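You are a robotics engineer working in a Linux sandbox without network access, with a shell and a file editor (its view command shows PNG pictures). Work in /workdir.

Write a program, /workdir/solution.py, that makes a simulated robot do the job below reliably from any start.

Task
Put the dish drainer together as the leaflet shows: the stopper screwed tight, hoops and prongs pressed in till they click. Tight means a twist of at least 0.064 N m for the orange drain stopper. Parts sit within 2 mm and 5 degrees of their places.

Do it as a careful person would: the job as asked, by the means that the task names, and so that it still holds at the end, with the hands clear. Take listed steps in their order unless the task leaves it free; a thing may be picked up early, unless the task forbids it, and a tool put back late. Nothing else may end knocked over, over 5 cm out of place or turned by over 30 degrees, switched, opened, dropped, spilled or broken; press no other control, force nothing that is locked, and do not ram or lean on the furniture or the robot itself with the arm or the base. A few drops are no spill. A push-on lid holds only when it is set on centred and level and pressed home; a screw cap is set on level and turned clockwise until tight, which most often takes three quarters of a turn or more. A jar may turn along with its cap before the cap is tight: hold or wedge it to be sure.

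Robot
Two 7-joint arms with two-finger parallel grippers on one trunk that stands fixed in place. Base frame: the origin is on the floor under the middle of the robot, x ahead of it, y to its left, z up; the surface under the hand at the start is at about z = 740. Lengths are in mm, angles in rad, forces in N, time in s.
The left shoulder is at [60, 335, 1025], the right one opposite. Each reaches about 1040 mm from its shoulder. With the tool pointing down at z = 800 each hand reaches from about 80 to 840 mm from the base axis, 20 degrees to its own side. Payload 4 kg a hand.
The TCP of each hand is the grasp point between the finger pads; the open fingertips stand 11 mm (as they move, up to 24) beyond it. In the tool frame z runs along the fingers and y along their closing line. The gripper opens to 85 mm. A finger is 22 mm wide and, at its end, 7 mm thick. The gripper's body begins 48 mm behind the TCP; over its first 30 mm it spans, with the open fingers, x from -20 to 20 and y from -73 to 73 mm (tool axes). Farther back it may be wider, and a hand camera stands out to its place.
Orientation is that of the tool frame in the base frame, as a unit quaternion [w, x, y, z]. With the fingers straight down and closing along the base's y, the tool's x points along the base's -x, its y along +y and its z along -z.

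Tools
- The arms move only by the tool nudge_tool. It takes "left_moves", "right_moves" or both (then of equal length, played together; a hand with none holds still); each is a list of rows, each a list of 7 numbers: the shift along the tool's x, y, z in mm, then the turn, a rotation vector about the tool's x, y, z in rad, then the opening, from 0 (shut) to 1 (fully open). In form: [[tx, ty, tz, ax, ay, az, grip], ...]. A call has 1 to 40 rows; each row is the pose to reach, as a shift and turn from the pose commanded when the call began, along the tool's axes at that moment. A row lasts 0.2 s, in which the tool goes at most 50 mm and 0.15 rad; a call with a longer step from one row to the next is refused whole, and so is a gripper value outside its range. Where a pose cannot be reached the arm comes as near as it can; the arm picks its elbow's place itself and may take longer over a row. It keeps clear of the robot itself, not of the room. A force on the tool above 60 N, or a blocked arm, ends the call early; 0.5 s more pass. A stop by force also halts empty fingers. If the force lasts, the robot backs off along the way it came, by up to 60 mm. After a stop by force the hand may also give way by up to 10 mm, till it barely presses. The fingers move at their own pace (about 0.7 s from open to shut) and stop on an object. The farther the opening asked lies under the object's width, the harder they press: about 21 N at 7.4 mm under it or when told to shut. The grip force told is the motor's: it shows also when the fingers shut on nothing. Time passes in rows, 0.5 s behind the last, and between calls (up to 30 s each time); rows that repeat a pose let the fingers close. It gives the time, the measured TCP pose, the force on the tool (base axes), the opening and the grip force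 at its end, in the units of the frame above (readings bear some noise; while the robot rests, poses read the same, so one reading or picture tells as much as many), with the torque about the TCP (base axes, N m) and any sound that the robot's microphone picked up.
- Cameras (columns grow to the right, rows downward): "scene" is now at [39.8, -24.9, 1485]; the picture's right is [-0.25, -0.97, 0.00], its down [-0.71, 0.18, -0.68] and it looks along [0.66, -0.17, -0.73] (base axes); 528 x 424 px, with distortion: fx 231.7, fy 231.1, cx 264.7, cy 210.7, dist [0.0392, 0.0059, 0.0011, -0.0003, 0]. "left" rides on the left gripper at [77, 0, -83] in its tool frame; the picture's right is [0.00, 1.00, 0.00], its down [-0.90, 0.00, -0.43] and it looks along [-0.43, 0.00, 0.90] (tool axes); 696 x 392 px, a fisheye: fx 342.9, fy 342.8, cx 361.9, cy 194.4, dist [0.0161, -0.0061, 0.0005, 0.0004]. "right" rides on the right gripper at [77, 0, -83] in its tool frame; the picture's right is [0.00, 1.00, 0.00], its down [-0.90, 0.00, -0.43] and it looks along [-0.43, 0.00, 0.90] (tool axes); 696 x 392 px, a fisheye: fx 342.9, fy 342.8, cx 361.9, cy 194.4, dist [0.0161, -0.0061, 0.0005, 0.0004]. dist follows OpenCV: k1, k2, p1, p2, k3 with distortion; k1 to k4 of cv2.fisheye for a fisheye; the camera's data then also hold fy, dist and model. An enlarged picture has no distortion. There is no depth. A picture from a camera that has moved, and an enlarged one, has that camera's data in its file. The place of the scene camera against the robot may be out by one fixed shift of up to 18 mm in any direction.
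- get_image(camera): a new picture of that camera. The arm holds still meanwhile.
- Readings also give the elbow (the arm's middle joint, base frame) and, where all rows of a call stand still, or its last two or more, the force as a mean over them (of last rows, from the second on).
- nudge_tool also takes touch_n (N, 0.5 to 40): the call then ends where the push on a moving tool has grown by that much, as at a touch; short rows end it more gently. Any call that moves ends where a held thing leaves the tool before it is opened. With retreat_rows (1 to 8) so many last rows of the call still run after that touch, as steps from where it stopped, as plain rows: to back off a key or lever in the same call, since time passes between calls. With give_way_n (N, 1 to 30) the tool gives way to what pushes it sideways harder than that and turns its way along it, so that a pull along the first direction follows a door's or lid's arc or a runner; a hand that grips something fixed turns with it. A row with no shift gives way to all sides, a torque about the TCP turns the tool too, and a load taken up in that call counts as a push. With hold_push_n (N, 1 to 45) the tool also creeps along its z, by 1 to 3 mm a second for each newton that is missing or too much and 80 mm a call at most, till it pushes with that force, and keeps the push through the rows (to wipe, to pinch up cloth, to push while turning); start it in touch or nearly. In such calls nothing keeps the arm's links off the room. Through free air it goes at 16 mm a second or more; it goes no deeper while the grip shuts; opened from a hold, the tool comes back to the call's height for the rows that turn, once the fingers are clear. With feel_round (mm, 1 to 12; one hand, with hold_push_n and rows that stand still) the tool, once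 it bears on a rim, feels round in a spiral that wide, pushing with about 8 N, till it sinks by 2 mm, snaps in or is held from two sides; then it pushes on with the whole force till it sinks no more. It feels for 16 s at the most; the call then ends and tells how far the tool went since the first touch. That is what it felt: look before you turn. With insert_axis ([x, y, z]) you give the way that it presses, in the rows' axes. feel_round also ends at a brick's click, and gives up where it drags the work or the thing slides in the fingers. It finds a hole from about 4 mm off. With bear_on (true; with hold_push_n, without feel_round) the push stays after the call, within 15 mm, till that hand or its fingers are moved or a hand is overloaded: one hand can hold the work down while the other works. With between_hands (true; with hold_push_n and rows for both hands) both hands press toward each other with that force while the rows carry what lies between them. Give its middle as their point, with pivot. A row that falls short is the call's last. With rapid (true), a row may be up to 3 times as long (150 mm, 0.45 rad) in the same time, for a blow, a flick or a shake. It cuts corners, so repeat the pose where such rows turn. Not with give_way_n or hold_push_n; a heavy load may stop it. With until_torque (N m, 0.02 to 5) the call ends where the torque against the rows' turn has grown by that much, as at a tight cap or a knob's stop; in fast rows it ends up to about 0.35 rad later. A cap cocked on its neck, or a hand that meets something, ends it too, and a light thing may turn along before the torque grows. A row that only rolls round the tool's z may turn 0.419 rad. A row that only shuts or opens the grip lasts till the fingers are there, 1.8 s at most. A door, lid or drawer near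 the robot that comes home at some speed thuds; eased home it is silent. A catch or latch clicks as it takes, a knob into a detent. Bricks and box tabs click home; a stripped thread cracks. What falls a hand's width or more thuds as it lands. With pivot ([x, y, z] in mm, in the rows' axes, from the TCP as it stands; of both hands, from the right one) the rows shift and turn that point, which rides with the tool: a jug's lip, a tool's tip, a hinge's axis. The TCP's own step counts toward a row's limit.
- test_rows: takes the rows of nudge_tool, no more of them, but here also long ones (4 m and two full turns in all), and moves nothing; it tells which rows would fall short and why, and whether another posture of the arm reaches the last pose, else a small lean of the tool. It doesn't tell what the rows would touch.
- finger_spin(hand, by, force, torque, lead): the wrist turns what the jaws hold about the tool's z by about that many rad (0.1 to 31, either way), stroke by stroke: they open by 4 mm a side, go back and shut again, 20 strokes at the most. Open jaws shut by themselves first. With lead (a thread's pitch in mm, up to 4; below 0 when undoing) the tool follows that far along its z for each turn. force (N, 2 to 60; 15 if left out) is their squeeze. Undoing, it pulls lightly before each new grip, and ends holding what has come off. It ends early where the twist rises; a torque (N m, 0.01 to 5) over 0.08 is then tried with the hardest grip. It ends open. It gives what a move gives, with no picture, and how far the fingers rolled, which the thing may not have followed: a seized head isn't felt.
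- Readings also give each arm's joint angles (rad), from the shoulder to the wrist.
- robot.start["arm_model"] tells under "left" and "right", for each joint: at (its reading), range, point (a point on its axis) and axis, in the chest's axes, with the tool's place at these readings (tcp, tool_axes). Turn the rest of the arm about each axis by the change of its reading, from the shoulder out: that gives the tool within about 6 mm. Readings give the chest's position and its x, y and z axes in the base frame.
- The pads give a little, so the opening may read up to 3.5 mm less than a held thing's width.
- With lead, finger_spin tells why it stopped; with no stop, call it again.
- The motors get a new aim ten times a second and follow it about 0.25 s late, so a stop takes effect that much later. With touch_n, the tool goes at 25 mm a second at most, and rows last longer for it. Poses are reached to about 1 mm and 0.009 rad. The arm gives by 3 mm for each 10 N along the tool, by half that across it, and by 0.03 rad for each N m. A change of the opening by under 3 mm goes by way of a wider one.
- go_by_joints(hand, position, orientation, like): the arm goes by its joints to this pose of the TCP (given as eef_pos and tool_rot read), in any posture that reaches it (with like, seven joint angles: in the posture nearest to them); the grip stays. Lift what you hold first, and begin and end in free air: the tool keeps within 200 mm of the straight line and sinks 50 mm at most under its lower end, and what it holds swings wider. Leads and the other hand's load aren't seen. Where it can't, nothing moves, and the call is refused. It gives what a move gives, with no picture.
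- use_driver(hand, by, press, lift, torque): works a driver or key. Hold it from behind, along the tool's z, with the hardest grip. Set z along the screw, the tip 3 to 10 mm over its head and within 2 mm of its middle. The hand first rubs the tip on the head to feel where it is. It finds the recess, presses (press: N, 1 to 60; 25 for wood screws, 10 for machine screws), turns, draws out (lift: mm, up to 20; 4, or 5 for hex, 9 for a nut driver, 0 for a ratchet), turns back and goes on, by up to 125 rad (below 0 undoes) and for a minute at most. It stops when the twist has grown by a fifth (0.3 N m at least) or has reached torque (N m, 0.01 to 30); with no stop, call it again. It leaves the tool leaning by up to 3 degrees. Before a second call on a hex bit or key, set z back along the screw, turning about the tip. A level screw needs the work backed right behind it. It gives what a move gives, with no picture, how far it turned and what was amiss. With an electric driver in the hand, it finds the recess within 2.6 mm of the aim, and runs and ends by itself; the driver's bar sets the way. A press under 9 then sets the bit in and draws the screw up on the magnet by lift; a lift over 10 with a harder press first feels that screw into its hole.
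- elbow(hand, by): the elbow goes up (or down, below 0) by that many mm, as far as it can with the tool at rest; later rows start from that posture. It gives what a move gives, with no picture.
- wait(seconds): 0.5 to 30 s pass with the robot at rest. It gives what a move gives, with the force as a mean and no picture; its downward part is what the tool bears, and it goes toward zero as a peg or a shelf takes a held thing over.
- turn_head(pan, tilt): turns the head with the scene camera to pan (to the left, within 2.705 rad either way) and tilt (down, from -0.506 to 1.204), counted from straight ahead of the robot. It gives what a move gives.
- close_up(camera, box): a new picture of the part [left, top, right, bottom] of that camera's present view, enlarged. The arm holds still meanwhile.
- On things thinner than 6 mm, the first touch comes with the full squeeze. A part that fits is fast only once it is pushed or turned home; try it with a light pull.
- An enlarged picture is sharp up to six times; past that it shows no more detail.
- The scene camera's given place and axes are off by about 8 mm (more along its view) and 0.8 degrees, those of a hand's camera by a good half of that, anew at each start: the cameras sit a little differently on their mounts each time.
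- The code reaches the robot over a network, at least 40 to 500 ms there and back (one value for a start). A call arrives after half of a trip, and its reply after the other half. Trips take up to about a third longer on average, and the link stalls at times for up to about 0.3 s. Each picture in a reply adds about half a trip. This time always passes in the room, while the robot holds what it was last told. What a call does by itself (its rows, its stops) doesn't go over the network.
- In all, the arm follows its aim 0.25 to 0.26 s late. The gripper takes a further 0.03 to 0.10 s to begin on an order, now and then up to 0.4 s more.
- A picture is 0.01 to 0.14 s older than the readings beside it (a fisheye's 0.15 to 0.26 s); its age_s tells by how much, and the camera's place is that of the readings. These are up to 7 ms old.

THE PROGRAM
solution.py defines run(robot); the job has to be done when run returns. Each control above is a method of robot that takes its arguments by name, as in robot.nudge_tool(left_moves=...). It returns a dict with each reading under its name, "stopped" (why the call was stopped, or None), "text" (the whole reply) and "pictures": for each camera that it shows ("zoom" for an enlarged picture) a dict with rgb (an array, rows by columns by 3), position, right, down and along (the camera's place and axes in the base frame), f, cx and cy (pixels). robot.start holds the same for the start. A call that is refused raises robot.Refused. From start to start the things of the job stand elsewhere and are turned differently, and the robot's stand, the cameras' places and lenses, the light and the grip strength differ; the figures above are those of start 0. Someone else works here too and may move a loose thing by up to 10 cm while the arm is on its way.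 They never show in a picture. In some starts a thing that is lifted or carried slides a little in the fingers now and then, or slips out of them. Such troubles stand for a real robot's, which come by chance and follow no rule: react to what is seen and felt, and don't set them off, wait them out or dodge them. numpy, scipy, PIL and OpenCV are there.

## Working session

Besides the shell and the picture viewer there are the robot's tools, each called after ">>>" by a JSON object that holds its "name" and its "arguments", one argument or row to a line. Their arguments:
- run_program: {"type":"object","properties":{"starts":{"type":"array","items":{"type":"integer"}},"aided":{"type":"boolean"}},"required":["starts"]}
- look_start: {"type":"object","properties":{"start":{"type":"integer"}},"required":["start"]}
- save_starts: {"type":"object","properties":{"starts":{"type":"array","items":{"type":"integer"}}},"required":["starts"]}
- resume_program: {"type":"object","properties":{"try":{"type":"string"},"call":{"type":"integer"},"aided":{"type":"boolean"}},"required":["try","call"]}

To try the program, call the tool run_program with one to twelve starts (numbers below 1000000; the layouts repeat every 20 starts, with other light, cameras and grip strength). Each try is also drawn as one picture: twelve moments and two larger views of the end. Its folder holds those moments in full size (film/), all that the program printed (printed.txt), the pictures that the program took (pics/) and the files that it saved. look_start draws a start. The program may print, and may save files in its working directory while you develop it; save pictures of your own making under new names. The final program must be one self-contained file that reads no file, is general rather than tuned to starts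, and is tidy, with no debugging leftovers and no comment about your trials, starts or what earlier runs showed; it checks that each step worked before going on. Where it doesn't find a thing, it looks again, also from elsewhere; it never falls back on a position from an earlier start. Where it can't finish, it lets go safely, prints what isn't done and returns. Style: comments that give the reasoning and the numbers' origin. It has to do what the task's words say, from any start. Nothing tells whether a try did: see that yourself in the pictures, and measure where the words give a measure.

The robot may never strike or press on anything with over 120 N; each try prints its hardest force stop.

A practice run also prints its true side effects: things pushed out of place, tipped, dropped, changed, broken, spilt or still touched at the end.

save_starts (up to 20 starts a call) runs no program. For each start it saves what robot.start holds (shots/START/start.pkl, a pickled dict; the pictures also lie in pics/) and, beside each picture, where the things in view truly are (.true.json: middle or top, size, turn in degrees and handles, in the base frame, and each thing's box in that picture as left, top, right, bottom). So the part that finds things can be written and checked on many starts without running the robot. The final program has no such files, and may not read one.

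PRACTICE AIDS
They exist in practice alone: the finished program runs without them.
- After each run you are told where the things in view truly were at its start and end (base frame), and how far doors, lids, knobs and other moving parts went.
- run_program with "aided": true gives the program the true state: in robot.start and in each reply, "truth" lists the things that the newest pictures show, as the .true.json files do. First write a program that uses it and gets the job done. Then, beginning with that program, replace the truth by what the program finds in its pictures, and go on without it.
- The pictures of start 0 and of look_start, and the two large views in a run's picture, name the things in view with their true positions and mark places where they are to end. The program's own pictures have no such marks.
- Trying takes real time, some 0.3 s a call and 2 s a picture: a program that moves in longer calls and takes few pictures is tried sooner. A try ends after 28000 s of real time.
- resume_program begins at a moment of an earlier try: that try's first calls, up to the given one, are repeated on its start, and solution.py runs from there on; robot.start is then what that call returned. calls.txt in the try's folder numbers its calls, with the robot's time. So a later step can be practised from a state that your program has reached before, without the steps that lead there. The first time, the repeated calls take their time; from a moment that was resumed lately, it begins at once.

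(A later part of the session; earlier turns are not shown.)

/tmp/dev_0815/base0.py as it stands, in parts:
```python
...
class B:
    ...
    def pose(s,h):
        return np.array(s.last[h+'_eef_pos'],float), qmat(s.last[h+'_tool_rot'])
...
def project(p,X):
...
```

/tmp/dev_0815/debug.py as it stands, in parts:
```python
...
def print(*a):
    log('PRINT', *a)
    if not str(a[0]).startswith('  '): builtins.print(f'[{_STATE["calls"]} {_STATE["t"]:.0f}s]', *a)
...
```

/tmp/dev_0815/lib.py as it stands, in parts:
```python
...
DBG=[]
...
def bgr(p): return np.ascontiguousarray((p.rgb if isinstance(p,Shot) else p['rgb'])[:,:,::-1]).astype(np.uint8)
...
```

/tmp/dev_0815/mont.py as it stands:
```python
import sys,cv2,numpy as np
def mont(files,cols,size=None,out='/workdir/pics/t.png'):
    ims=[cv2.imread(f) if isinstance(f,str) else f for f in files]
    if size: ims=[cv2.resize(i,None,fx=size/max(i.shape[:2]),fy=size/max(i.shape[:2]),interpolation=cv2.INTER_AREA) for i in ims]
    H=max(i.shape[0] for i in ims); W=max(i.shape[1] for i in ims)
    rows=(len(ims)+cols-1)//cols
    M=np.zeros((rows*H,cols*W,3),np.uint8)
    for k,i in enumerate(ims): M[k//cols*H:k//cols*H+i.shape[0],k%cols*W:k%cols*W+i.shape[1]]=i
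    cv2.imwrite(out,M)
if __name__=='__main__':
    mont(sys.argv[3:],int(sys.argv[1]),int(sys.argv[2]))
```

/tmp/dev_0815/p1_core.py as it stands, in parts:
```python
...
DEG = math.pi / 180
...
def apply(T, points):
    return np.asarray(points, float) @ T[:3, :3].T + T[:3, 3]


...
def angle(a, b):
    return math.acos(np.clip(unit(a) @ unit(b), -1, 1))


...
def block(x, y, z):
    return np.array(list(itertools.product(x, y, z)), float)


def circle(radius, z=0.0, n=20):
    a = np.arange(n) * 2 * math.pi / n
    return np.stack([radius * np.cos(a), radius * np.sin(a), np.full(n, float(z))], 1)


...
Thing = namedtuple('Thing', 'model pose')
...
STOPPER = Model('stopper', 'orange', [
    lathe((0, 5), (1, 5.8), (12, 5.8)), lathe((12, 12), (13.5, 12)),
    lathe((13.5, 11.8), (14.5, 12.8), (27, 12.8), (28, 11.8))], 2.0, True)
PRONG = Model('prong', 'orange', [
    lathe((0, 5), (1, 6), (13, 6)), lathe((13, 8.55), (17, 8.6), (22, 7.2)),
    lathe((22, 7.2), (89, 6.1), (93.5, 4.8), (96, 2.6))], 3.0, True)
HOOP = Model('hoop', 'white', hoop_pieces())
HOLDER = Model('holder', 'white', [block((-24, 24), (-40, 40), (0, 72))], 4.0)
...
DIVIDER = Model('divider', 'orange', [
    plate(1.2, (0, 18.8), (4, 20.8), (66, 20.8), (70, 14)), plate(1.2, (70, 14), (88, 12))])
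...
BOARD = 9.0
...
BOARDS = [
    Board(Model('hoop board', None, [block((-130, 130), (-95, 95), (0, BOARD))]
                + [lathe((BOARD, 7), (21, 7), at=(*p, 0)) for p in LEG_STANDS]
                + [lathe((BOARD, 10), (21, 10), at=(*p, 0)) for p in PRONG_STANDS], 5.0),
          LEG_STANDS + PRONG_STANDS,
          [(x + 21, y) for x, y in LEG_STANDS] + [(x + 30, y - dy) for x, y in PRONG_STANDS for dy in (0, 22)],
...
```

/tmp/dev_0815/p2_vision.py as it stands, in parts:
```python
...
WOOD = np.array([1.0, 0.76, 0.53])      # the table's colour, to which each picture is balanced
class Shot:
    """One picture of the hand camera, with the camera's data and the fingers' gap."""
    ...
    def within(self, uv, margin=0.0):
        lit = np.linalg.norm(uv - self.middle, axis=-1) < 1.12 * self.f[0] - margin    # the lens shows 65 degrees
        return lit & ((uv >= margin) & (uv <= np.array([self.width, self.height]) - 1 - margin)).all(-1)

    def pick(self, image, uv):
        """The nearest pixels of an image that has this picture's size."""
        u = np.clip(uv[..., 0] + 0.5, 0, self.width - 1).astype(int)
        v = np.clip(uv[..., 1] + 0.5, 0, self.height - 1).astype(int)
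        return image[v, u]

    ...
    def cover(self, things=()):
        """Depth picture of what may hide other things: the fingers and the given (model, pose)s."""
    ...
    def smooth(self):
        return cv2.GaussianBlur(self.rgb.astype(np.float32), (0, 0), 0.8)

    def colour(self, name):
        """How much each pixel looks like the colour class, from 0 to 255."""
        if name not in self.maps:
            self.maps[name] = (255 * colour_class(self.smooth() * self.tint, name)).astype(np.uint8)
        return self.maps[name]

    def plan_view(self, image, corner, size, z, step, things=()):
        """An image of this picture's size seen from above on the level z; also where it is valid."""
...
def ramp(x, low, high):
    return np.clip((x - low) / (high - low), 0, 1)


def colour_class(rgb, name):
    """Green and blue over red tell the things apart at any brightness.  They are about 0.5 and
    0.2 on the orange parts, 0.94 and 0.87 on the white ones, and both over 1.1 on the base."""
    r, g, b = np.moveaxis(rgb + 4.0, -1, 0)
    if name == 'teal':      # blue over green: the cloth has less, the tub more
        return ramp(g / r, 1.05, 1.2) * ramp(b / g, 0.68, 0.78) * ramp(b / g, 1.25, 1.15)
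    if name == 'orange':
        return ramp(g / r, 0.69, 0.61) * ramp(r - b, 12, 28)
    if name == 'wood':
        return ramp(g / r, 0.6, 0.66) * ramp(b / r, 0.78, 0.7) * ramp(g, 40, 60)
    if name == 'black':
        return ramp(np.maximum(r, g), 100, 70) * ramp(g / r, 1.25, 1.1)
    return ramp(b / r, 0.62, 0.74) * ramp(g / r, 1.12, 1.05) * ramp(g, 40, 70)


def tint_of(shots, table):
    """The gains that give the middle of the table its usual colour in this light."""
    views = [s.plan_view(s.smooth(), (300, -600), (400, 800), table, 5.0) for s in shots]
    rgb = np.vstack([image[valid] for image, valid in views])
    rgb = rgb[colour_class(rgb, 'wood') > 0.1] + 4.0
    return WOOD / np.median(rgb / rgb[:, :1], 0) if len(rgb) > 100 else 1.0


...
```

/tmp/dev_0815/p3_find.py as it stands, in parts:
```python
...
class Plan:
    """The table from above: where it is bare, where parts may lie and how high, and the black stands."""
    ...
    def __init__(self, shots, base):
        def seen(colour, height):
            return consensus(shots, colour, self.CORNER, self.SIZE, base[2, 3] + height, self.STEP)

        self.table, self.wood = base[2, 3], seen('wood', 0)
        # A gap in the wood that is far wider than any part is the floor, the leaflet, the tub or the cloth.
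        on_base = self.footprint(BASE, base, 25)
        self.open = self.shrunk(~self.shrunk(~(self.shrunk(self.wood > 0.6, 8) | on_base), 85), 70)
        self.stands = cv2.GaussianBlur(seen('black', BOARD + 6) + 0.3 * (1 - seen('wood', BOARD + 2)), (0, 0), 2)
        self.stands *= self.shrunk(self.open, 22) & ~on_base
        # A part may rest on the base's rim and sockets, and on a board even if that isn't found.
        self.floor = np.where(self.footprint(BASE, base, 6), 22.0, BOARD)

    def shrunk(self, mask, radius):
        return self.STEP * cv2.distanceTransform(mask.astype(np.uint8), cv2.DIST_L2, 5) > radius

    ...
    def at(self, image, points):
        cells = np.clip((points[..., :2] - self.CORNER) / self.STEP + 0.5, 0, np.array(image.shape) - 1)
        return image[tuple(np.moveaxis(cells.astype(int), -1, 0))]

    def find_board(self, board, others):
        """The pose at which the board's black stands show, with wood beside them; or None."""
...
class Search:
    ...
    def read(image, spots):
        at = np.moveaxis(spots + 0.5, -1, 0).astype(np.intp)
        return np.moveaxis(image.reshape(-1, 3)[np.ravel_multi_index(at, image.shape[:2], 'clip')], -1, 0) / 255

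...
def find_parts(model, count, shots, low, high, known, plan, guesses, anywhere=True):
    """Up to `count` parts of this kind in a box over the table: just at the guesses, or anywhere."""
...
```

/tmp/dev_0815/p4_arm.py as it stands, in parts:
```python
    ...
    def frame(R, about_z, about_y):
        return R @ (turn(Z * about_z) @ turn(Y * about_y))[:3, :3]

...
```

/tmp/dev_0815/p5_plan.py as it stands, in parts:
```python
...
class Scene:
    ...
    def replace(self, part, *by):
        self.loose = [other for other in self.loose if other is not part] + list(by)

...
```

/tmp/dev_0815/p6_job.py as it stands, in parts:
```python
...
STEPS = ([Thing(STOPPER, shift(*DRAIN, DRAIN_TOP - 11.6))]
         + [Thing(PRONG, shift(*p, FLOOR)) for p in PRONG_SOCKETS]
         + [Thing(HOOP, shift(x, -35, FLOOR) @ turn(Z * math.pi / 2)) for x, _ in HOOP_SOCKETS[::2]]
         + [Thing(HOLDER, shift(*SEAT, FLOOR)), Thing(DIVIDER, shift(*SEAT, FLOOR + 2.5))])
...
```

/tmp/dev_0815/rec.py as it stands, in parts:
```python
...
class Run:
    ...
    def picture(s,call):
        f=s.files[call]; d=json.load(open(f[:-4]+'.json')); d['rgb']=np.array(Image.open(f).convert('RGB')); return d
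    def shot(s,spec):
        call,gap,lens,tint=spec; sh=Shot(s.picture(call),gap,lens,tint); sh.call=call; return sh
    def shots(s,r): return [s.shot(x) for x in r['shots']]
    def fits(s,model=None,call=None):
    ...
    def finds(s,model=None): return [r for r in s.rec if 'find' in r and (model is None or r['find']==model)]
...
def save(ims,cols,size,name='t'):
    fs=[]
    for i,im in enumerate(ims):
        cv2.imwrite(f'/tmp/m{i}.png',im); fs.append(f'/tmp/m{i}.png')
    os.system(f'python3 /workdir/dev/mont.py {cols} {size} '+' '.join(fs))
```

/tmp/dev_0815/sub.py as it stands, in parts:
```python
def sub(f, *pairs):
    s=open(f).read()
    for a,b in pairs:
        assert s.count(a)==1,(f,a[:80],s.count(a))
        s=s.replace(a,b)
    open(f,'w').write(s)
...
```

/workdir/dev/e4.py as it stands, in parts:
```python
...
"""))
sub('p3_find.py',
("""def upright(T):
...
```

```bash
cd /workdir/dev; export OMP_NUM_THREADS=1 OPENBLAS_NUM_THREADS=1; cat > t80.py <<'E'
from rec import *
for d in sorted(glob.glob('/workdir/runs/026_*')):
    R=Run(os.path.basename(d)); V=[r for r in R.rec if 'view' in r]
    out=[]
    for v in V:
        def b(c):
            if c is None: return '  -'
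            s=Shot(R.picture(c),85); red,ok=s.plan_view(s.rgb[...,0],v['point'][:2]-200,(400,400),740,10.0); return '%3d'%(100*(red[ok]>=250).mean())
        out.append('/'.join(b(c) for c in (v['view'],v['a'],v['b'])))
    print(os.path.basename(d)[9:],' '.join(o.replace(' ','') for o in out))
R=Run('026_start224'); V=[r for r in R.rec if 'view' in r]
save([bgr(R.picture(v['a'] or v['b'])) for v in V],4,450)
E
python3 t80.py
```

```text
1264 28/7/9 10/0/0 25/6/1 41/4/6 29/6/3 2/0/0 24/11/5 7/24/0 7/1/0 29/0/0 43/1/21 12/8/0
1344 12/5/3 16/0/0 0/-/0 28/0/12 27/4/7 1/-/0 30/1/5 7/11/0 15/0/0 4/0/1 21/1/1 10/0/0
2000 5/0/0 1/-/0 3/0/0 13/0/5 0/-/4 0/-/0 1/-/0 13/7/3 22/4/0 7/0/0 22/0/0 14/1/1
2002 1/-/0 0/-/0 7/0/0 11/0/0 11/3/4 0/-/0 0/-/0 8/3/0 7/0/0 18/0/0 1/-/0 0/-/0
2020 11/0/0 5/0/0 0/-/0 63/3/4 7/1/2 17/0/0 10/6/0 31/0/1 20/0/0 49/3/3 27/2/0 46/6/1
2021 0/-/0 0/-/0 0/-/0 13/3/7 20/4/1 6/0/0 0/-/0 0/-/0 9/0/0 8/0/0 3/19/0 6/0/0
224 0/-/9 8/10/1 7/4/16 51/2/5 15/34/18 18/1/0 39/0/3 32/0/3 39/0/3 31/1/8 58/15/15 32/0/1
88 20/0/0 5/8/6 6/0/0 32/10/2 58/3/19 35/1/5 54/0/22 20/17/4 26/10/10 44/4/7 38/2/6 25/14/0
```

View /workdir/pics/t.png

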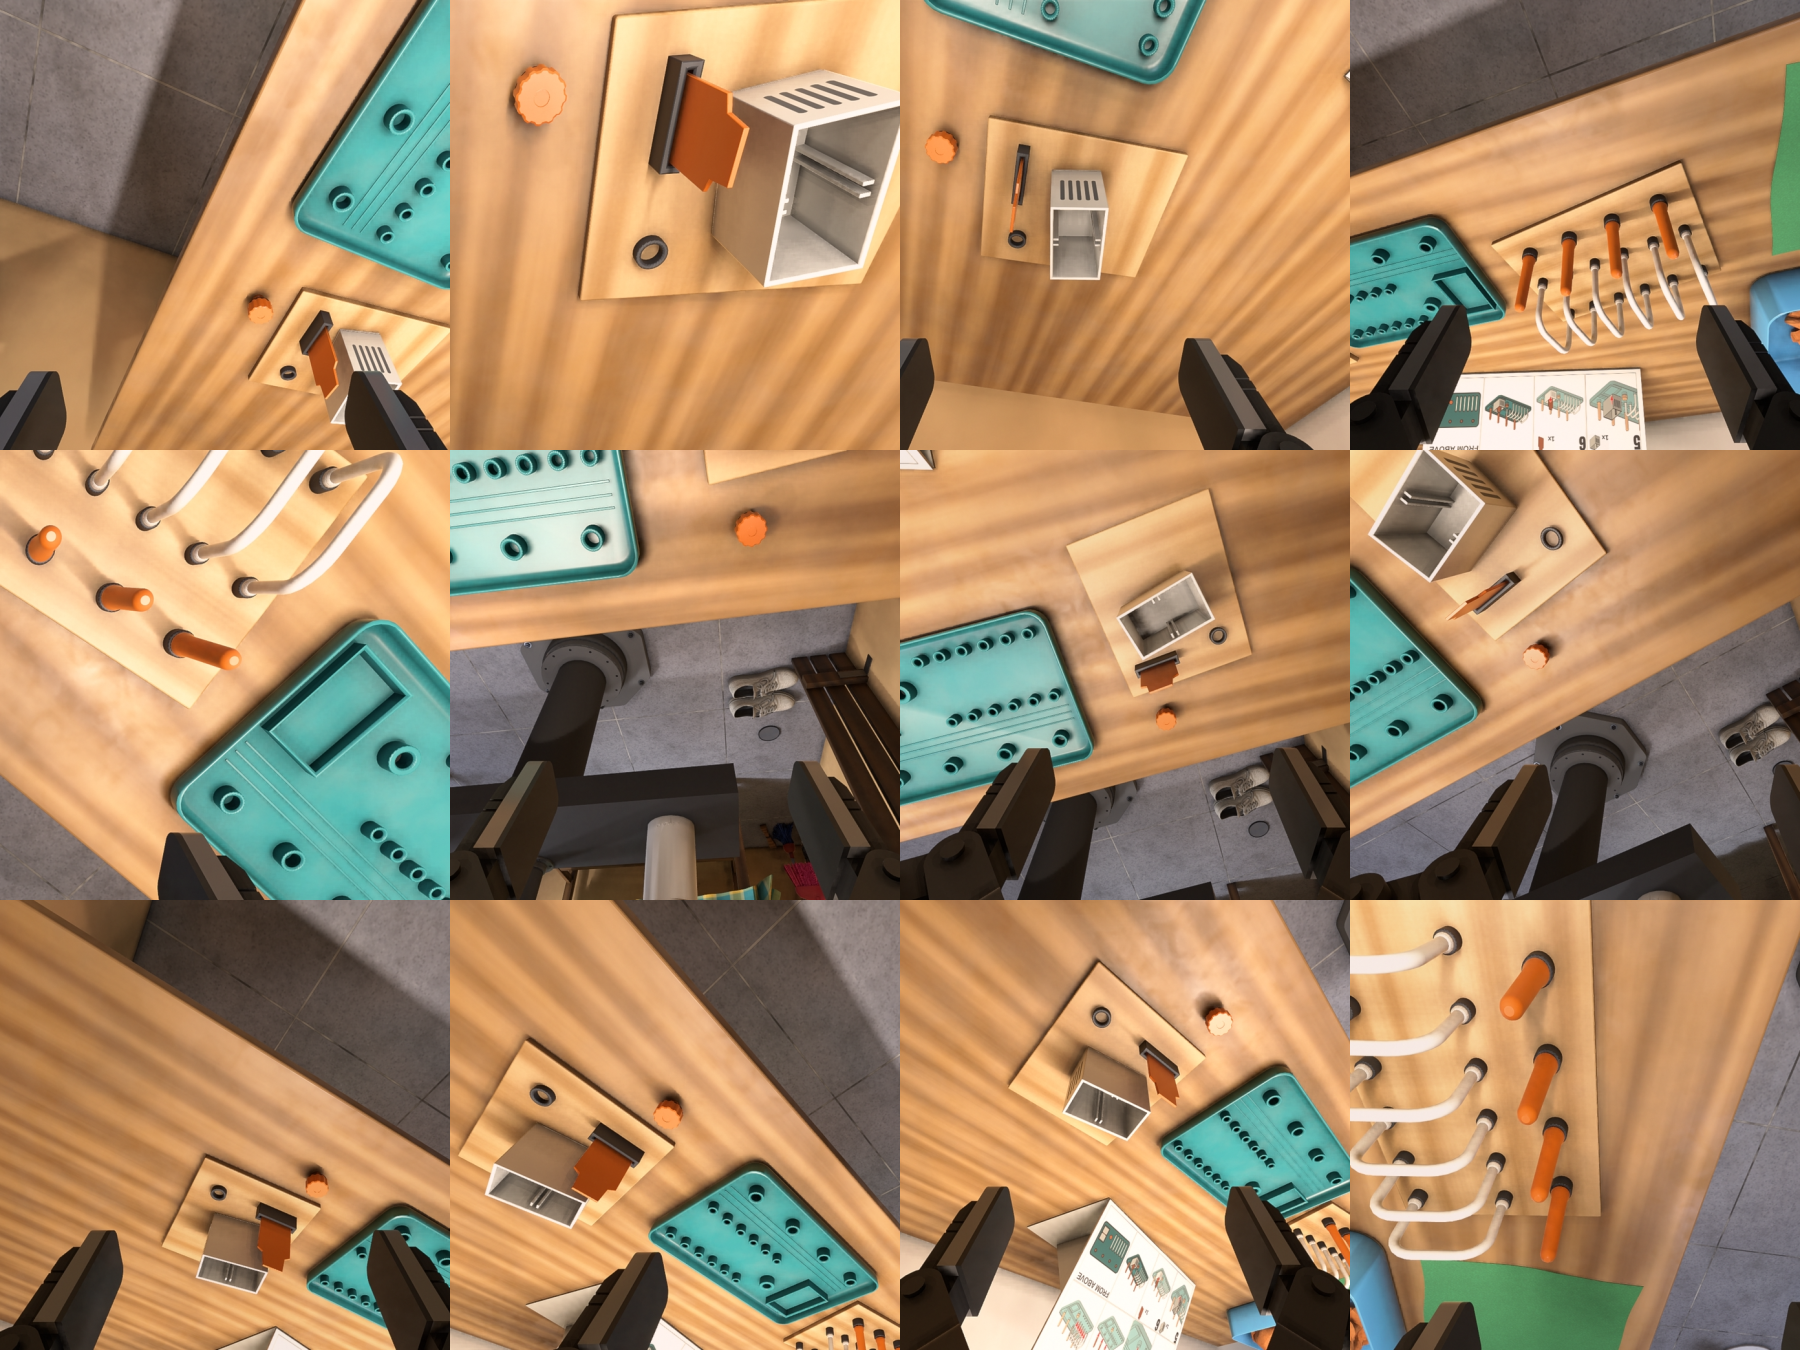

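```bash
cd /workdir/dev; export OMP_NUM_THREADS=1 OPENBLAS_NUM_THREADS=1; cat > t81.py <<'E'
# python3 t81.py RUNGLOB MODE.. : survey replay with a choice of close-ups (w whole, a burnt, b middle)
from rec import *
from multiprocessing import Pool
cv2.setNumThreads(1)
def shots_for(R,r,mode):
    V={v['view']:v for v in R.rec if 'view' in v}; S=[]
    for spec in r['shots']:
        v=V.get(spec[0])
        if v is None: S.append(R.shot(spec)); continue
        burnt=v['nburnt']>0.06*v['nvalid'] and v['a']
        calls=[]
        if 'w' in mode or ('W' in mode and not burnt): calls.append(spec[0])
        if 'a' in mode and burnt: calls.append(v['a'])
        if 'b' in mode or ('B' in mode and burnt): calls.append(v['b'])
        for k in 'lr':
            if k in mode: calls.append(v[k])
        S+=[R.shot((c,)+tuple(spec[1:])) for c in calls]
    return S
def truth_of(R):
    TR={}
    for x in R.rec:
        for t in x.get('truth',[]):
            if 'centre' in t:
                l=TR.setdefault(t['name'],[])
                if all(np.linalg.norm(np.array(t['centre'])-u['centre'])>8 for u in l): l.append(t)
    return TR
def one(job):
    name,mode=job
    R=Run(name); r=R.finds()[0]; S=shots_for(R,r,mode)
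    base=[x['base'] for x in R.rec if 'base' in x][0]; TR=truth_of(R)
    t0=time.time(); P=Plan(S,base); boards=[]; stands=[]; loose=[]; line=f'{name[9:]:5s}{mode:4s} n{len(S)}'
    for b in BOARDS:
        T=P.find_board(b,boards)
        if T is None: line+=' **noboard'; continue
        boards.append(Thing(b.model,T)); stands+=[Thing(m,T@U) for m,U in b.places]
        t=[t for k,l in TR.items() if k==b.model.name for t in l]
        if t: e=np.linalg.norm(T[:2,3]-t[0]['centre'][:2]); line+=f' {"**" if e>6 else ""}b{e:.0f}'
    del DBG[:]
    total={m:sum(s.model is m for s in STEPS) for m in (HOLDER,STOPPER,PRONG,DIVIDER,HOOP)}
    for anywhere,model in itertools.product((False,True),total):
        count=total[model]-sum(p.model is model for p in loose)
        g=[] if anywhere else [T for k,T in stands if k is model]
        if count and (anywhere or g): loose+=find_parts(model,count,S,r['low'],r['high'],loose,P,g,anywhere)
    for model,count in total.items():
        F=[p for p in loose if p.model is model]
        tr=[t for k,l in TR.items() if model.name in k and 'board' not in k for t in l]
        errs=[]
        for f in F:
            c=apply(f.pose,model.centre); t=min(tr,key=lambda t:np.linalg.norm(c-t['centre']))
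            errs.append((np.linalg.norm(c-t['centre']),abs(angle(f.pose[:3,2],Z)/DEG-t['tilt'])))
        e=np.array(errs).reshape(-1,2); bad=len(F)<count or e[:,0].max()>4 or e[:,1].max()>6
        q=np.array([d[3:5] for d in DBG if any(d[2] is f.pose for f in F)]).reshape(-1,2)
        line+=f' | {"**" if bad else ""}{model.name[:3]}'+(f' {len(F)}/{count} {e[:,0].max() if len(e) else 0:.0f}mm {e[:,1].max() if len(e) else 0:.0f}d' if bad else '')+(' %.2f/%.2f'%tuple(q.min(0)) if len(q) else '')
    return line+f' {time.time()-t0:.0f}s'
if __name__=='__main__':
    jobs=[(os.path.basename(d),m) for m in sys.argv[2:] for g in sys.argv[1].split(',') for d in sorted(glob.glob(f'/workdir/runs/{g}'))]
    with Pool(2) as p:
        for l in p.imap(one,jobs): print(l,flush=True)
E
timeout 570 python3 t81.py '026_*' w wa wb b
```

```text
1264 w    n17 **b938 **b604 | hol 0.73/1.24 | sto 0.51/0.38 | pro 0.56/0.60 | **div 1/1 6mm 0d 0.73/0.32 | hoo 0.59/0.28 37s
1344 w    n17 b3 **b530 | hol 0.76/1.25 | sto 0.68/0.54 | pro 0.78/0.69 | **div 1/1 4mm 0d 0.71/0.35 | hoo 0.77/0.30 26s
2000 w    n17 b4 **b486 | hol 0.77/1.29 | sto 0.83/0.72 | pro 0.80/0.71 | div 0.72/0.36 | hoo 0.75/0.41 26s
2002 w    n17 b6 b5 | hol 0.86/1.25 | sto 0.60/0.67 | **pro 4/4 7mm 0d 0.48/0.33 | div 0.51/0.31 | hoo 0.66/0.45 22s
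2020 w    n17 **b8 **b474 | hol 0.76/1.28 | sto 0.78/0.59 | **pro 4/4 7mm 0d 0.51/0.20 | div 0.67/0.34 | hoo 0.74/0.37 37s
2021 w    n17 b3 b3 | hol 0.74/1.12 | sto 0.71/0.77 | pro 0.87/0.72 | div 0.40/0.32 | hoo 0.70/0.52 19s
224  w    n17 **b936 **b608 | hol 0.65/0.80 | **sto 1/1 666mm 19d 0.43/0.34 | **pro 3/4 2mm 0d 0.64/0.57 | **div 1/1 8mm 0d 0.72/0.44 | **hoo 3/6 373mm 89d 0.42/0.22 38s
88   w    n17 b5 b2 | hol 0.75/1.26 | sto 0.74/0.55 | pro 0.60/0.30 | div 0.41/0.34 | hoo 0.70/0.38 17s
1264 wa   n28 b5 **b542 | hol 0.68/1.22 | sto 0.79/0.45 | pro 0.80/0.63 | div 0.70/0.12 | hoo 0.63/0.41 38s
1344 wa   n26 b4 **b530 | hol 0.80/1.27 | sto 0.79/0.52 | pro 0.84/0.67 | div 0.68/0.20 | hoo 0.78/0.36 35s
2000 wa   n23 b4 **b486 | hol 0.89/1.28 | sto 0.83/0.71 | pro 0.86/0.69 | div 0.71/0.38 | hoo 0.77/0.42 33s
2002 wa   n23 b6 b4 | hol 0.87/1.23 | sto 0.80/0.66 | pro 0.68/0.59 | div 0.70/0.33 | hoo 0.65/0.56 23s
2020 wa   n27 b6 **b480 | hol 0.77/1.25 | sto 0.89/0.63 | pro 0.84/0.66 | div 0.69/0.29 | hoo 0.75/0.38 37s
2021 wa   n23 b3 b3 | hol 0.83/1.12 | sto 0.77/0.74 | pro 0.90/0.66 | div 0.73/0.36 | hoo 0.74/0.50 24s
224  wa   n28 b3 **b526 | hol 0.66/0.87 | sto 0.87/0.40 | pro 0.77/0.46 | div 0.62/0.25 | hoo 0.67/0.08 39s
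88   wa   n28 b4 b2 | hol 0.95/1.25 | sto 0.88/0.54 | pro 0.89/0.70 | div 0.70/0.38 | hoo 0.82/0.42 25s
1264 wb   n29 b5 b2 | hol 0.73/1.24 | **sto 1/1 2mm 9d 0.80/0.50 | pro 0.84/0.63 | div 0.60/0.26 | hoo 0.53/0.38 29s
1344 wb   n29 b4 **b659 | hol 0.83/1.26 | sto 0.92/0.56 | pro 0.85/0.66 | div 0.78/0.19 | hoo 0.75/0.35 41s
2000 wb   n29 b4 **b494 | hol 0.81/1.27 | sto 0.92/0.72 | pro 0.86/0.69 | div 0.71/0.35 | hoo 0.65/0.41 34s
2002 wb   n29 b6 b4 | hol 0.81/1.21 | sto 0.80/0.68 | pro 0.71/0.57 | div 0.58/0.35 | hoo 0.70/0.49 27s
2020 wb   n29 b6 b5 | hol 0.85/1.27 | sto 0.93/0.63 | pro 0.86/0.66 | div 0.50/0.38 | hoo 0.71/0.38 25s
2021 wb   n29 b3 b3 | hol 0.86/1.12 | sto 0.88/0.77 | pro 0.87/0.68 | div 0.51/0.37 | hoo 0.74/0.53 26s
224  wb   n29 **b930 **b570 | hol 0.83/0.80 | sto 0.85/0.39 | pro 0.73/0.51 | div 0.50/0.22 | **hoo 2/6 3mm 0d 0.72/0.24 54s
88   wb   n29 b4 b2 | hol 0.87/1.26 | sto 0.81/0.54 | pro 0.90/0.68 | div 0.54/0.37 | hoo 0.76/0.40 26s
1264 b    n17 b5 b3 | hol 0.74/1.25 | sto 0.72/0.68 | pro 0.62/0.60 | div 0.60/0.25 | **hoo 6/6 5mm 0d 0.57/0.12 19s
1344 b    n17 b4 b2 | hol 0.84/1.28 | sto 0.95/0.67 | pro 0.77/0.62 | div 0.80/0.24 | **hoo 5/6 1mm 0d 0.69/0.11 25s
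2000 b    n17 b4 b5 | hol 0.81/1.24 | sto 0.89/0.77 | pro 0.74/0.64 | div 0.66/0.40 | hoo 0.62/0.38 20s
2002 b    n17 b4 b2 | hol 0.81/1.17 | sto 0.82/0.74 | pro 0.50/0.54 | div 0.47/0.30 | hoo 0.64/0.29 18s
2020 b    n17 b6 b4 | hol 0.84/1.25 | sto 0.90/0.74 | pro 0.71/0.65 | div 0.48/0.40 | hoo 0.64/0.34 19s
2021 b    n17 b3 b3 | hol 0.86/1.13 | sto 0.88/0.80 | pro 0.88/0.64 | div 0.51/0.33 | hoo 0.67/0.31 19s
224  b    n17 b4 b1 | hol 0.87/0.92 | sto 0.88/0.55 | pro 0.61/0.51 | div 0.55/0.23 | **hoo 1/6 2mm 0d 0.70/0.06 25s
88   b    n17 b4 b2 | hol 0.87/1.28 | sto 0.82/0.67 | pro 0.86/0.61 | div 0.54/0.38 | hoo 0.70/0.45 17s
```

```bash
cd /workdir/dev; export OMP_NUM_THREADS=1 OPENBLAS_NUM_THREADS=1; cat > t82.py <<'E'
from rec import *
from t81 import shots_for
for d in sorted(glob.glob('/workdir/runs/026_*')):
    R=Run(os.path.basename(d)); r=R.finds()[0]
    first=[Shot(R.picture(c),85) for c in list(R.files)[:2]]
    def tt(shots,lim):
        views = [s.plan_view(s.smooth(), (300, -600), (400, 800), 740, 5.0) for s in shots]
        rgb = np.vstack([image[valid] for image, valid in views]); 
        rgb = rgb[(colour_class(rgb, 'wood') > 0.1)&(rgb[:,0]<lim)] + 4.0
        return np.round((WOOD / np.median(rgb / rgb[:, :1], 0))[1:],3).tolist(), int(np.median(rgb[:,0]))
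    print(os.path.basename(d)[9:],np.round(r['shots'][0][3],3),tt(first,300),tt(first,240),tt(first,200),'b',tt(shots_for(R,r,'b')[5:],300))
R=Run('026_start224'); r=R.finds()[0]; S=shots_for(R,r,'wa')
ims=[]
for s in [s for s in S if s.within(s.project(np.array([745,110,790.])),20)][-6:]:
    im=np.clip(s.smooth()*s.tint,0,255).astype(np.uint8)[:,:,::-1]; m=np.dstack([s.colour('black'),s.colour('white'),s.colour('orange')])
    ims+=[im,m]
save(ims,4,450)
E
python3 t82.py
```

```text
1264 [1.    0.987 0.965] ([0.987, 0.965], 237) ([1.007, 1.007], 213) ([0.994, 1.005], 137) b ([1.016, 1.027], 205)
1344 [1.    0.98  0.916] ([0.98, 0.916], 241) ([1.007, 0.987], 208) ([1.009, 1.027], 152) b ([1.016, 0.982], 210)
2000 [1.    0.959 0.882] ([0.959, 0.882], 227) ([0.971, 0.903], 213) ([0.986, 0.941], 183) b ([0.98, 0.936], 200)
2002 [1.    0.968 0.945] ([0.968, 0.945], 201) ([0.971, 0.949], 199) ([0.977, 0.96], 185) b ([0.971, 0.949], 184)
2020 [1.    0.938 0.876] ([0.938, 0.876], 240) ([0.96, 0.919], 222) ([0.956, 0.935], 175) b ([0.964, 0.945], 198)
2021 [1.    0.969 0.936] ([0.969, 0.936], 192) ([0.969, 0.936], 192) ([0.98, 0.96], 183) b ([0.975, 0.952], 192)
224 [1.    0.939 0.885] ([0.939, 0.885], 247) ([0.996, 0.996], 173) ([0.999, 1.005], 125) b ([1.016, 1.02], 226)
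88 [1.    1.043 1.055] ([1.043, 1.055], 240) ([1.058, 1.083], 224) ([1.065, 1.077], 191) b ([1.047, 1.073], 220)
```

View /workdir/pics/t.png

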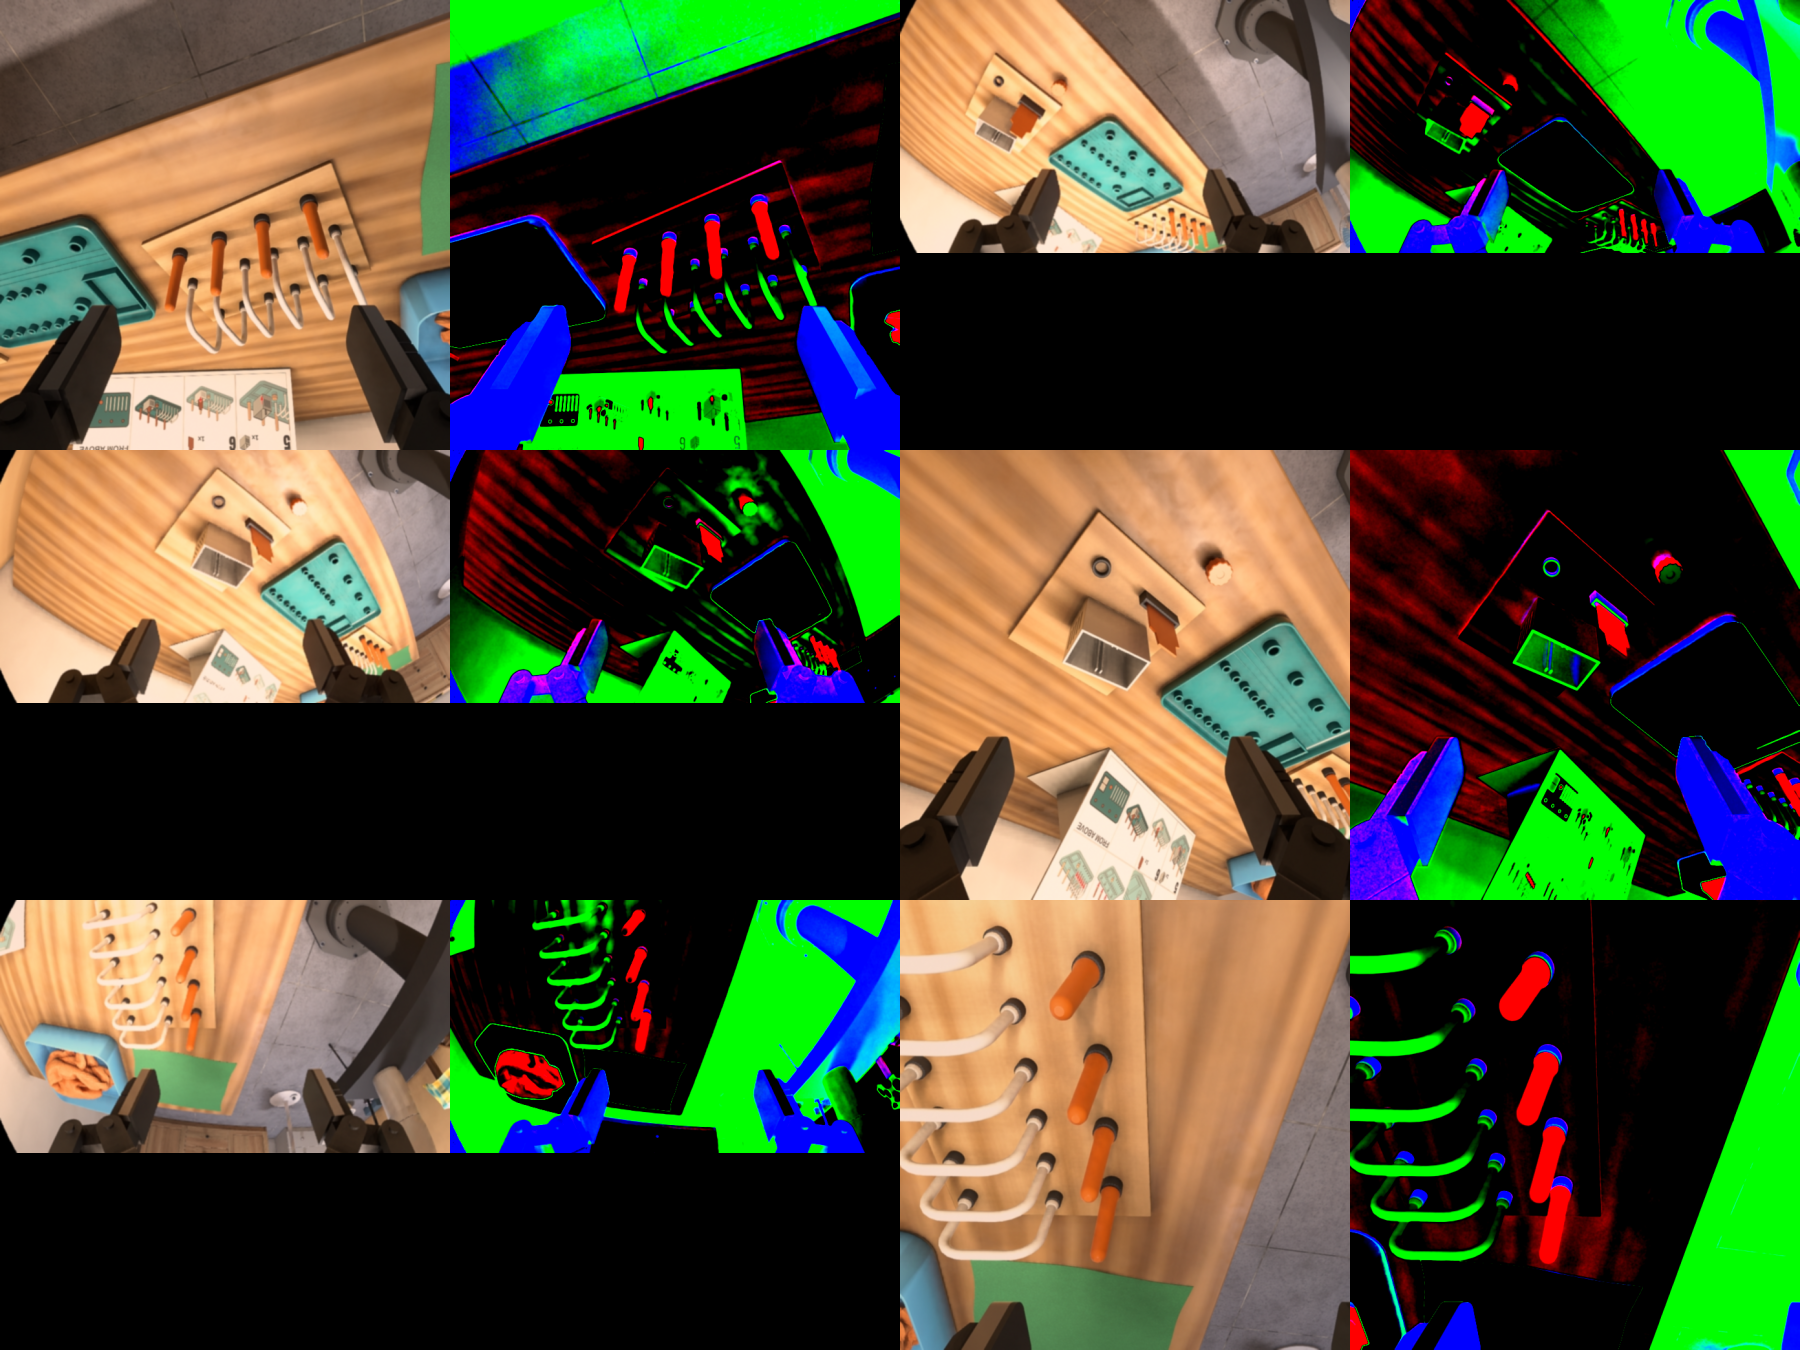

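```bash
cd /workdir/dev; export OMP_NUM_THREADS=1 OPENBLAS_NUM_THREADS=1; cat sub.py; python3 - <<'E'
import re
s=open('p2_vision.py').read()
old="""    rgb = rgb[colour_class(rgb, 'wood') > 0.1] + 4.0
"""
new="""    rgb = rgb[(colour_class(rgb, 'wood') > 0.1) & (rgb[:, 0] < 225)] + 4.0      # brighter wood turns pale
"""
assert old in s; s=s.replace(old,new)
open('p2_vision.py','w').write(s)
s=open('rec.py').read()
s=s.replace("call,gap,lens,tint=spec; sh=","call,gap,lens,tint=spec; tint=s.tint() if os.environ.get('RETINT','1')=='1' else tint; sh=")
s=s.replace("    def shots(s,r):","""    def tint(s):
        if not hasattr(s,'_t'): s._t=tint_of([Shot(s.picture(c),85) for c in list(s.files)[:2]],740)
        return s._t
    def shots(s,r):""")
open('rec.py','w').write(s)
E
cat > t83.py <<'E'
from rec import *
# brightness of stands vs picture level
from t81 import shots_for,truth_of
for g in ('026_*','013_start2[0-5]'):
  for d in sorted(glob.glob('/workdir/runs/'+g)):
    R=Run(os.path.basename(d)); r=R.finds()[0]; S=shots_for(R,r,'wa'); TR=truth_of(R)
    t=TR['hoop board'][0]; b=[b for b in BOARDS if b.model.name=='hoop board'][0]
    P=[t for k,l in TR.items() if 'prong' in k for t in l]
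    rows=[]
    for s in S:
        lv=np.percentile(s.rgb[::6,::6,0],85); v=[]
        for p in P:
            c=np.r_[p['centre'][:2],755]; 
            if np.linalg.norm(c-s.frame[:3,3])>500: continue
            ring=c+circle(10.5,n=24); uv=s.project(ring)
            if s.within(uv,5).all() and (s.pick(s.cover(),uv)>1e5).all(): v.append(np.percentile(s.pick(s.smooth(),uv)[:,:2].max(1),20))
        if v: rows.append('%s%d:%d'%('' if s.fisheye else 'z',lv,np.median(v)))
    print(os.path.basename(d)[9:],np.round(S[0].tint[1:],2),' '.join(rows))
E
python3 t83.py; grep -n "BOARDS" -A14 p1_core.py | head -60
```

```text
def sub(f, *pairs):
    s=open(f).read()
    for a,b in pairs:
        assert s.count(a)==1,(f,a[:80],s.count(a))
        s=s.replace(a,b)
    open(f,'w').write(s)
def between(f,a,b,new):
    s=open(f).read(); i=s.index(a); j=s.index(b,i); open(f,'w').write(s[:i]+new+s[j:])
1264 [1.01 1.01] 255:67 254:140 247:150 255:65 z235:44 253:138 z238:82 240:84 z248:53
1344 [1.01 1.02] 234:69 234:91 254:90 z225:41 248:173 z237:132 240:108 z220:45
2000 [0.98 0.92] 222:55 215:48 194:98 244:125 z214:76 215:81 237:68 z210:40
2002 [0.97 0.95] 211:45 218:51 237:56 z211:43 239:131 z219:68 212:129
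2020 [0.97 0.94] 254:104 224:50 187:100 255:170 z224:96 232:90 z208:53 254:78 z220:50
2021 [0.97 0.94] 229:51 233:104 240:96 z217:59 243:87 z224:55 227:80 z211:39
224 [1. 1.] 253:65 254:81 255:96 z233:45 248:169 z255:82 254:102 z232:51
88 [1.06 1.09] 254:49 250:101 249:93 z242:53 255:106 z220:52 242:84 z241:51
20 [1.05 1.09] 183:40 254:141 208:62 245:67 213:49
21 [0.98 0.94] 237:110 247:103 210:65 223:82
22 [0.95 0.95] 198:38 199:39 205:46 220:43 203:58 204:82 214:92
23 [1.02 1.09] 213:55 228:93 234:70 243:88 226:116 223:73
24 [0.96 0.92] 202:37 195:50 218:55 214:64 197:118 210:57
25 [1.   1.03] 226:56 223:47 199:40 214:38 226:55 213:71 209:78
222:BOARDS = [
223-    Board(Model('hoop board', None, [block((-130, 130), (-95, 95), (0, BOARD))]
224-                + [lathe((BOARD, 7), (21, 7), at=(*p, 0)) for p in LEG_STANDS]
225-                + [lathe((BOARD, 10), (21, 10), at=(*p, 0)) for p in PRONG_STANDS], 5.0),
226-          LEG_STANDS + PRONG_STANDS,
227-          [(x + 21, y) for x, y in LEG_STANDS] + [(x + 30, y - dy) for x, y in PRONG_STANDS for dy in (0, 22)],
228-          [Thing(HOOP, shift(*p, BOARD) @ turn(Z * math.pi / 2)) for p in HOOP_STANDS]
229-          + [Thing(PRONG, shift(*p, BOARD)) for p in PRONG_STANDS]),
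230-    Board(Model('fittings board', None, [block((-80, 80), (-95, 95), (0, BOARD)),
231-                                         block((-61, -9), (-66, -54), (BOARD, 29)),
232-                                         lathe((BOARD, 11), (18, 11), at=(35, -60, 0))], 5.0),
233-          [(-55, -60), (-15, -60), (35, -68), (35, -52), (35, -60), (-35, -60)],
234-          [(8, -60), (-75, -60), (60, -60), (-35, -80), (-35, -40), (35, -85), (35, -35), (-105, -60)],
235-          [Thing(DIVIDER, shift(-35, -60, BOARD))])]
236-
```

```bash
cd /workdir/dev; export OMP_NUM_THREADS=1 OPENBLAS_NUM_THREADS=1; cat > t84.py <<'E'
from rec import *
from t81 import shots_for,truth_of
ims=[]
for n in sys.argv[2:]:
    R=Run(n); r=R.finds()[0]; S=shots_for(R,r,sys.argv[1]); base=[x['base'] for x in R.rec if 'base' in x][0]
    P=Plan(S,base); im=np.dstack([P.stands*255,P.stands*255,np.maximum(P.stands*255,P.open*60)]).clip(0,255).astype(np.uint8); bs=[]
    for b in BOARDS:
        T=P.find_board(b,bs)
        if T is not None:
            bs.append(Thing(b.model,T))
            sh=np.minimum(P.at(P.stands,apply(T,np.c_[np.array(b.black+b.bare),np.zeros(len(b.black+b.bare))])),.8); k=len(b.black); print(n,b.model.name,np.round(T[:2,3]),'%.2f'%(sh[:k].mean()-sh[k:].mean()))
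            c=(apply(T,block(*([(-130,130),(-95,95)] if 'hoop' in b.model.name else [(-80,80),(-95,95)]),(0,)))[:,:2]-P.CORNER)/2
            cv2.polylines(im,[cv2.convexHull(c[:,::-1].astype(np.int32))],True,(0,255,0))
    ims.append(im)
save(ims,2,850)
E
python3 t84.py wa 026_start224 026_start2000 026_start1344 026_start2020
```

```text
026_start224 fittings board [  63. -869.] 0.45
026_start2000 hoop board [587. 102.] 0.40
026_start2000 fittings board [ 194. -755.] 0.55
026_start1344 hoop board [709. 102.] 0.33
026_start1344 fittings board [ 202. -555.] 0.52
026_start2020 hoop board [587. 100.] 0.30
026_start2020 fittings board [ 628. -529.] 0.49
```

View /workdir/pics/t.png

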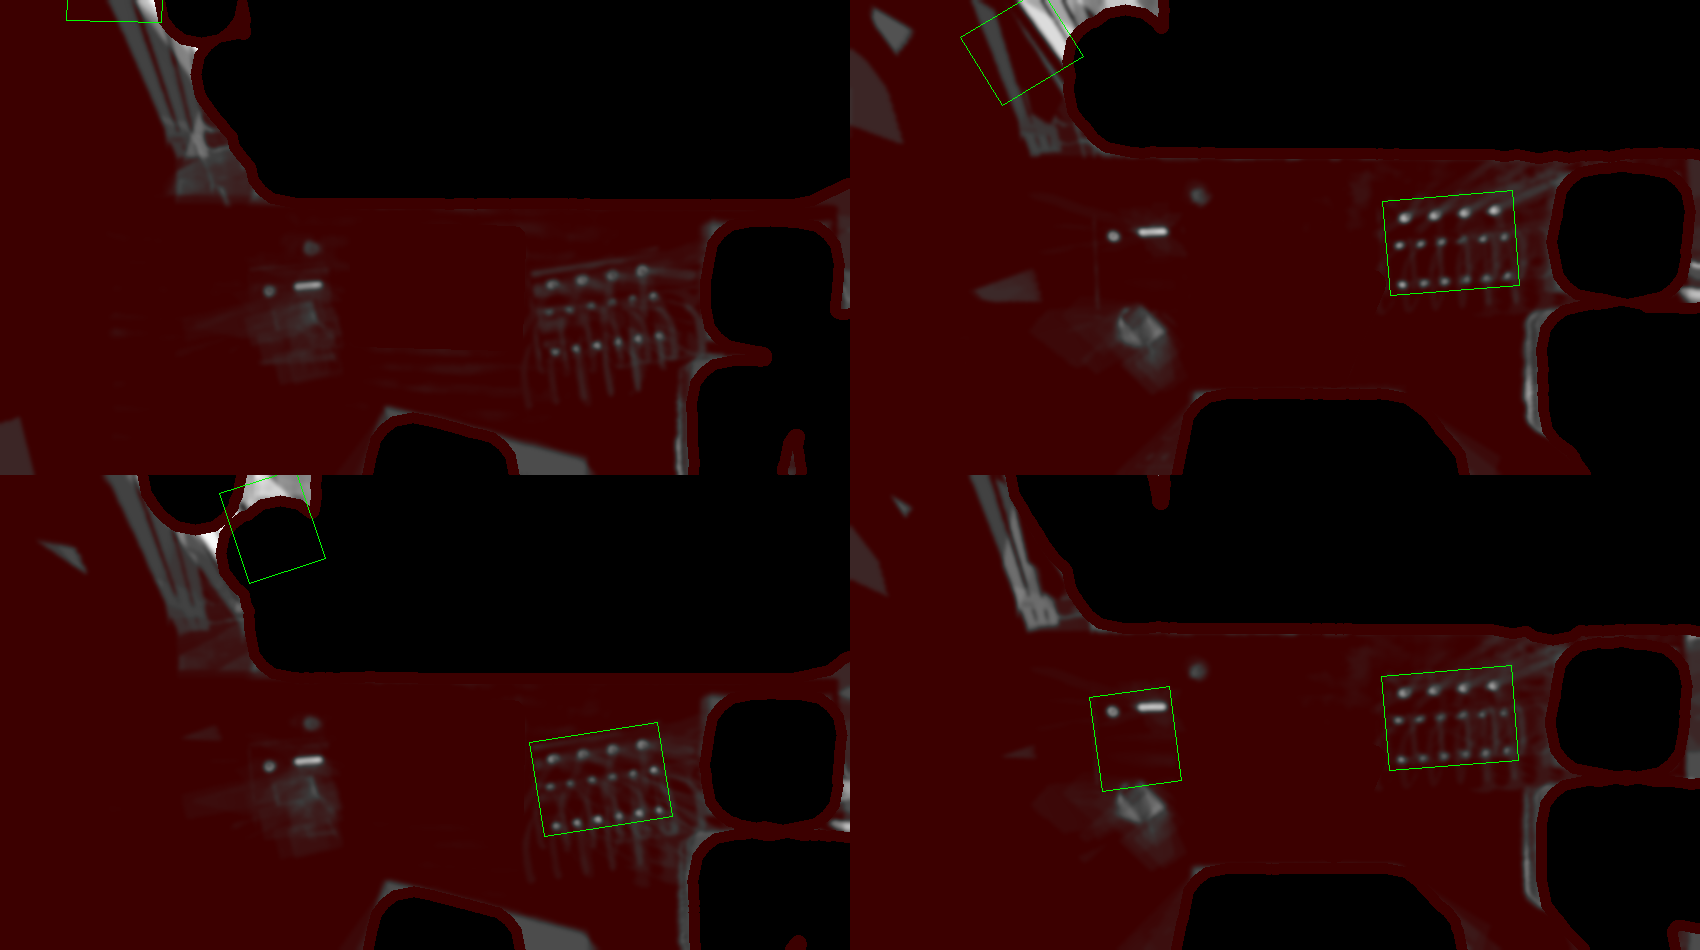

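```bash
cd /workdir/dev; export OMP_NUM_THREADS=1 OPENBLAS_NUM_THREADS=1; python3 - <<'E'
from sub import *
sub('p2_vision.py',("""    if name == 'black':
""","""    if name == 'light':
        return ramp(r, 0, 260)
    if name == 'black':
"""))
sub('p3_find.py',("""        self.stands = cv2.GaussianBlur(seen('black', BOARD + 6) + 0.3 * (1 - seen('wood', BOARD + 2)), (0, 0), 2)
        self.stands *= self.shrunk(self.open, 22) & ~on_base
""","""        # Glare turns the black stands grey, so they count as far as they are darker than what is round them.
        light = cv2.GaussianBlur(seen('light', BOARD + 6), (0, 0), 1.5) + 0.01
        self.stands = ramp(light / cv2.morphologyEx(light, cv2.MORPH_CLOSE, np.ones((17, 17))), 0.9, 0.45)
        self.stands *= self.shrunk(self.open, 22) & ~on_base
"""))
E
python3 t84.py wa 026_start224 026_start2000 026_start1344 013_start21
```

```text
026_start224 hoop board [711. 100.] 0.64
026_start224 fittings board [ 735. -515.] 0.74
026_start2000 hoop board [587. 100.] 0.60
026_start2000 fittings board [ 625. -527.] 0.76
026_start1344 hoop board [709. 102.] 0.68
026_start1344 fittings board [ 735. -515.] 0.76
013_start21 hoop board [519. 126.] 0.63
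013_start21 fittings board [ 491. -522.] 0.75
```

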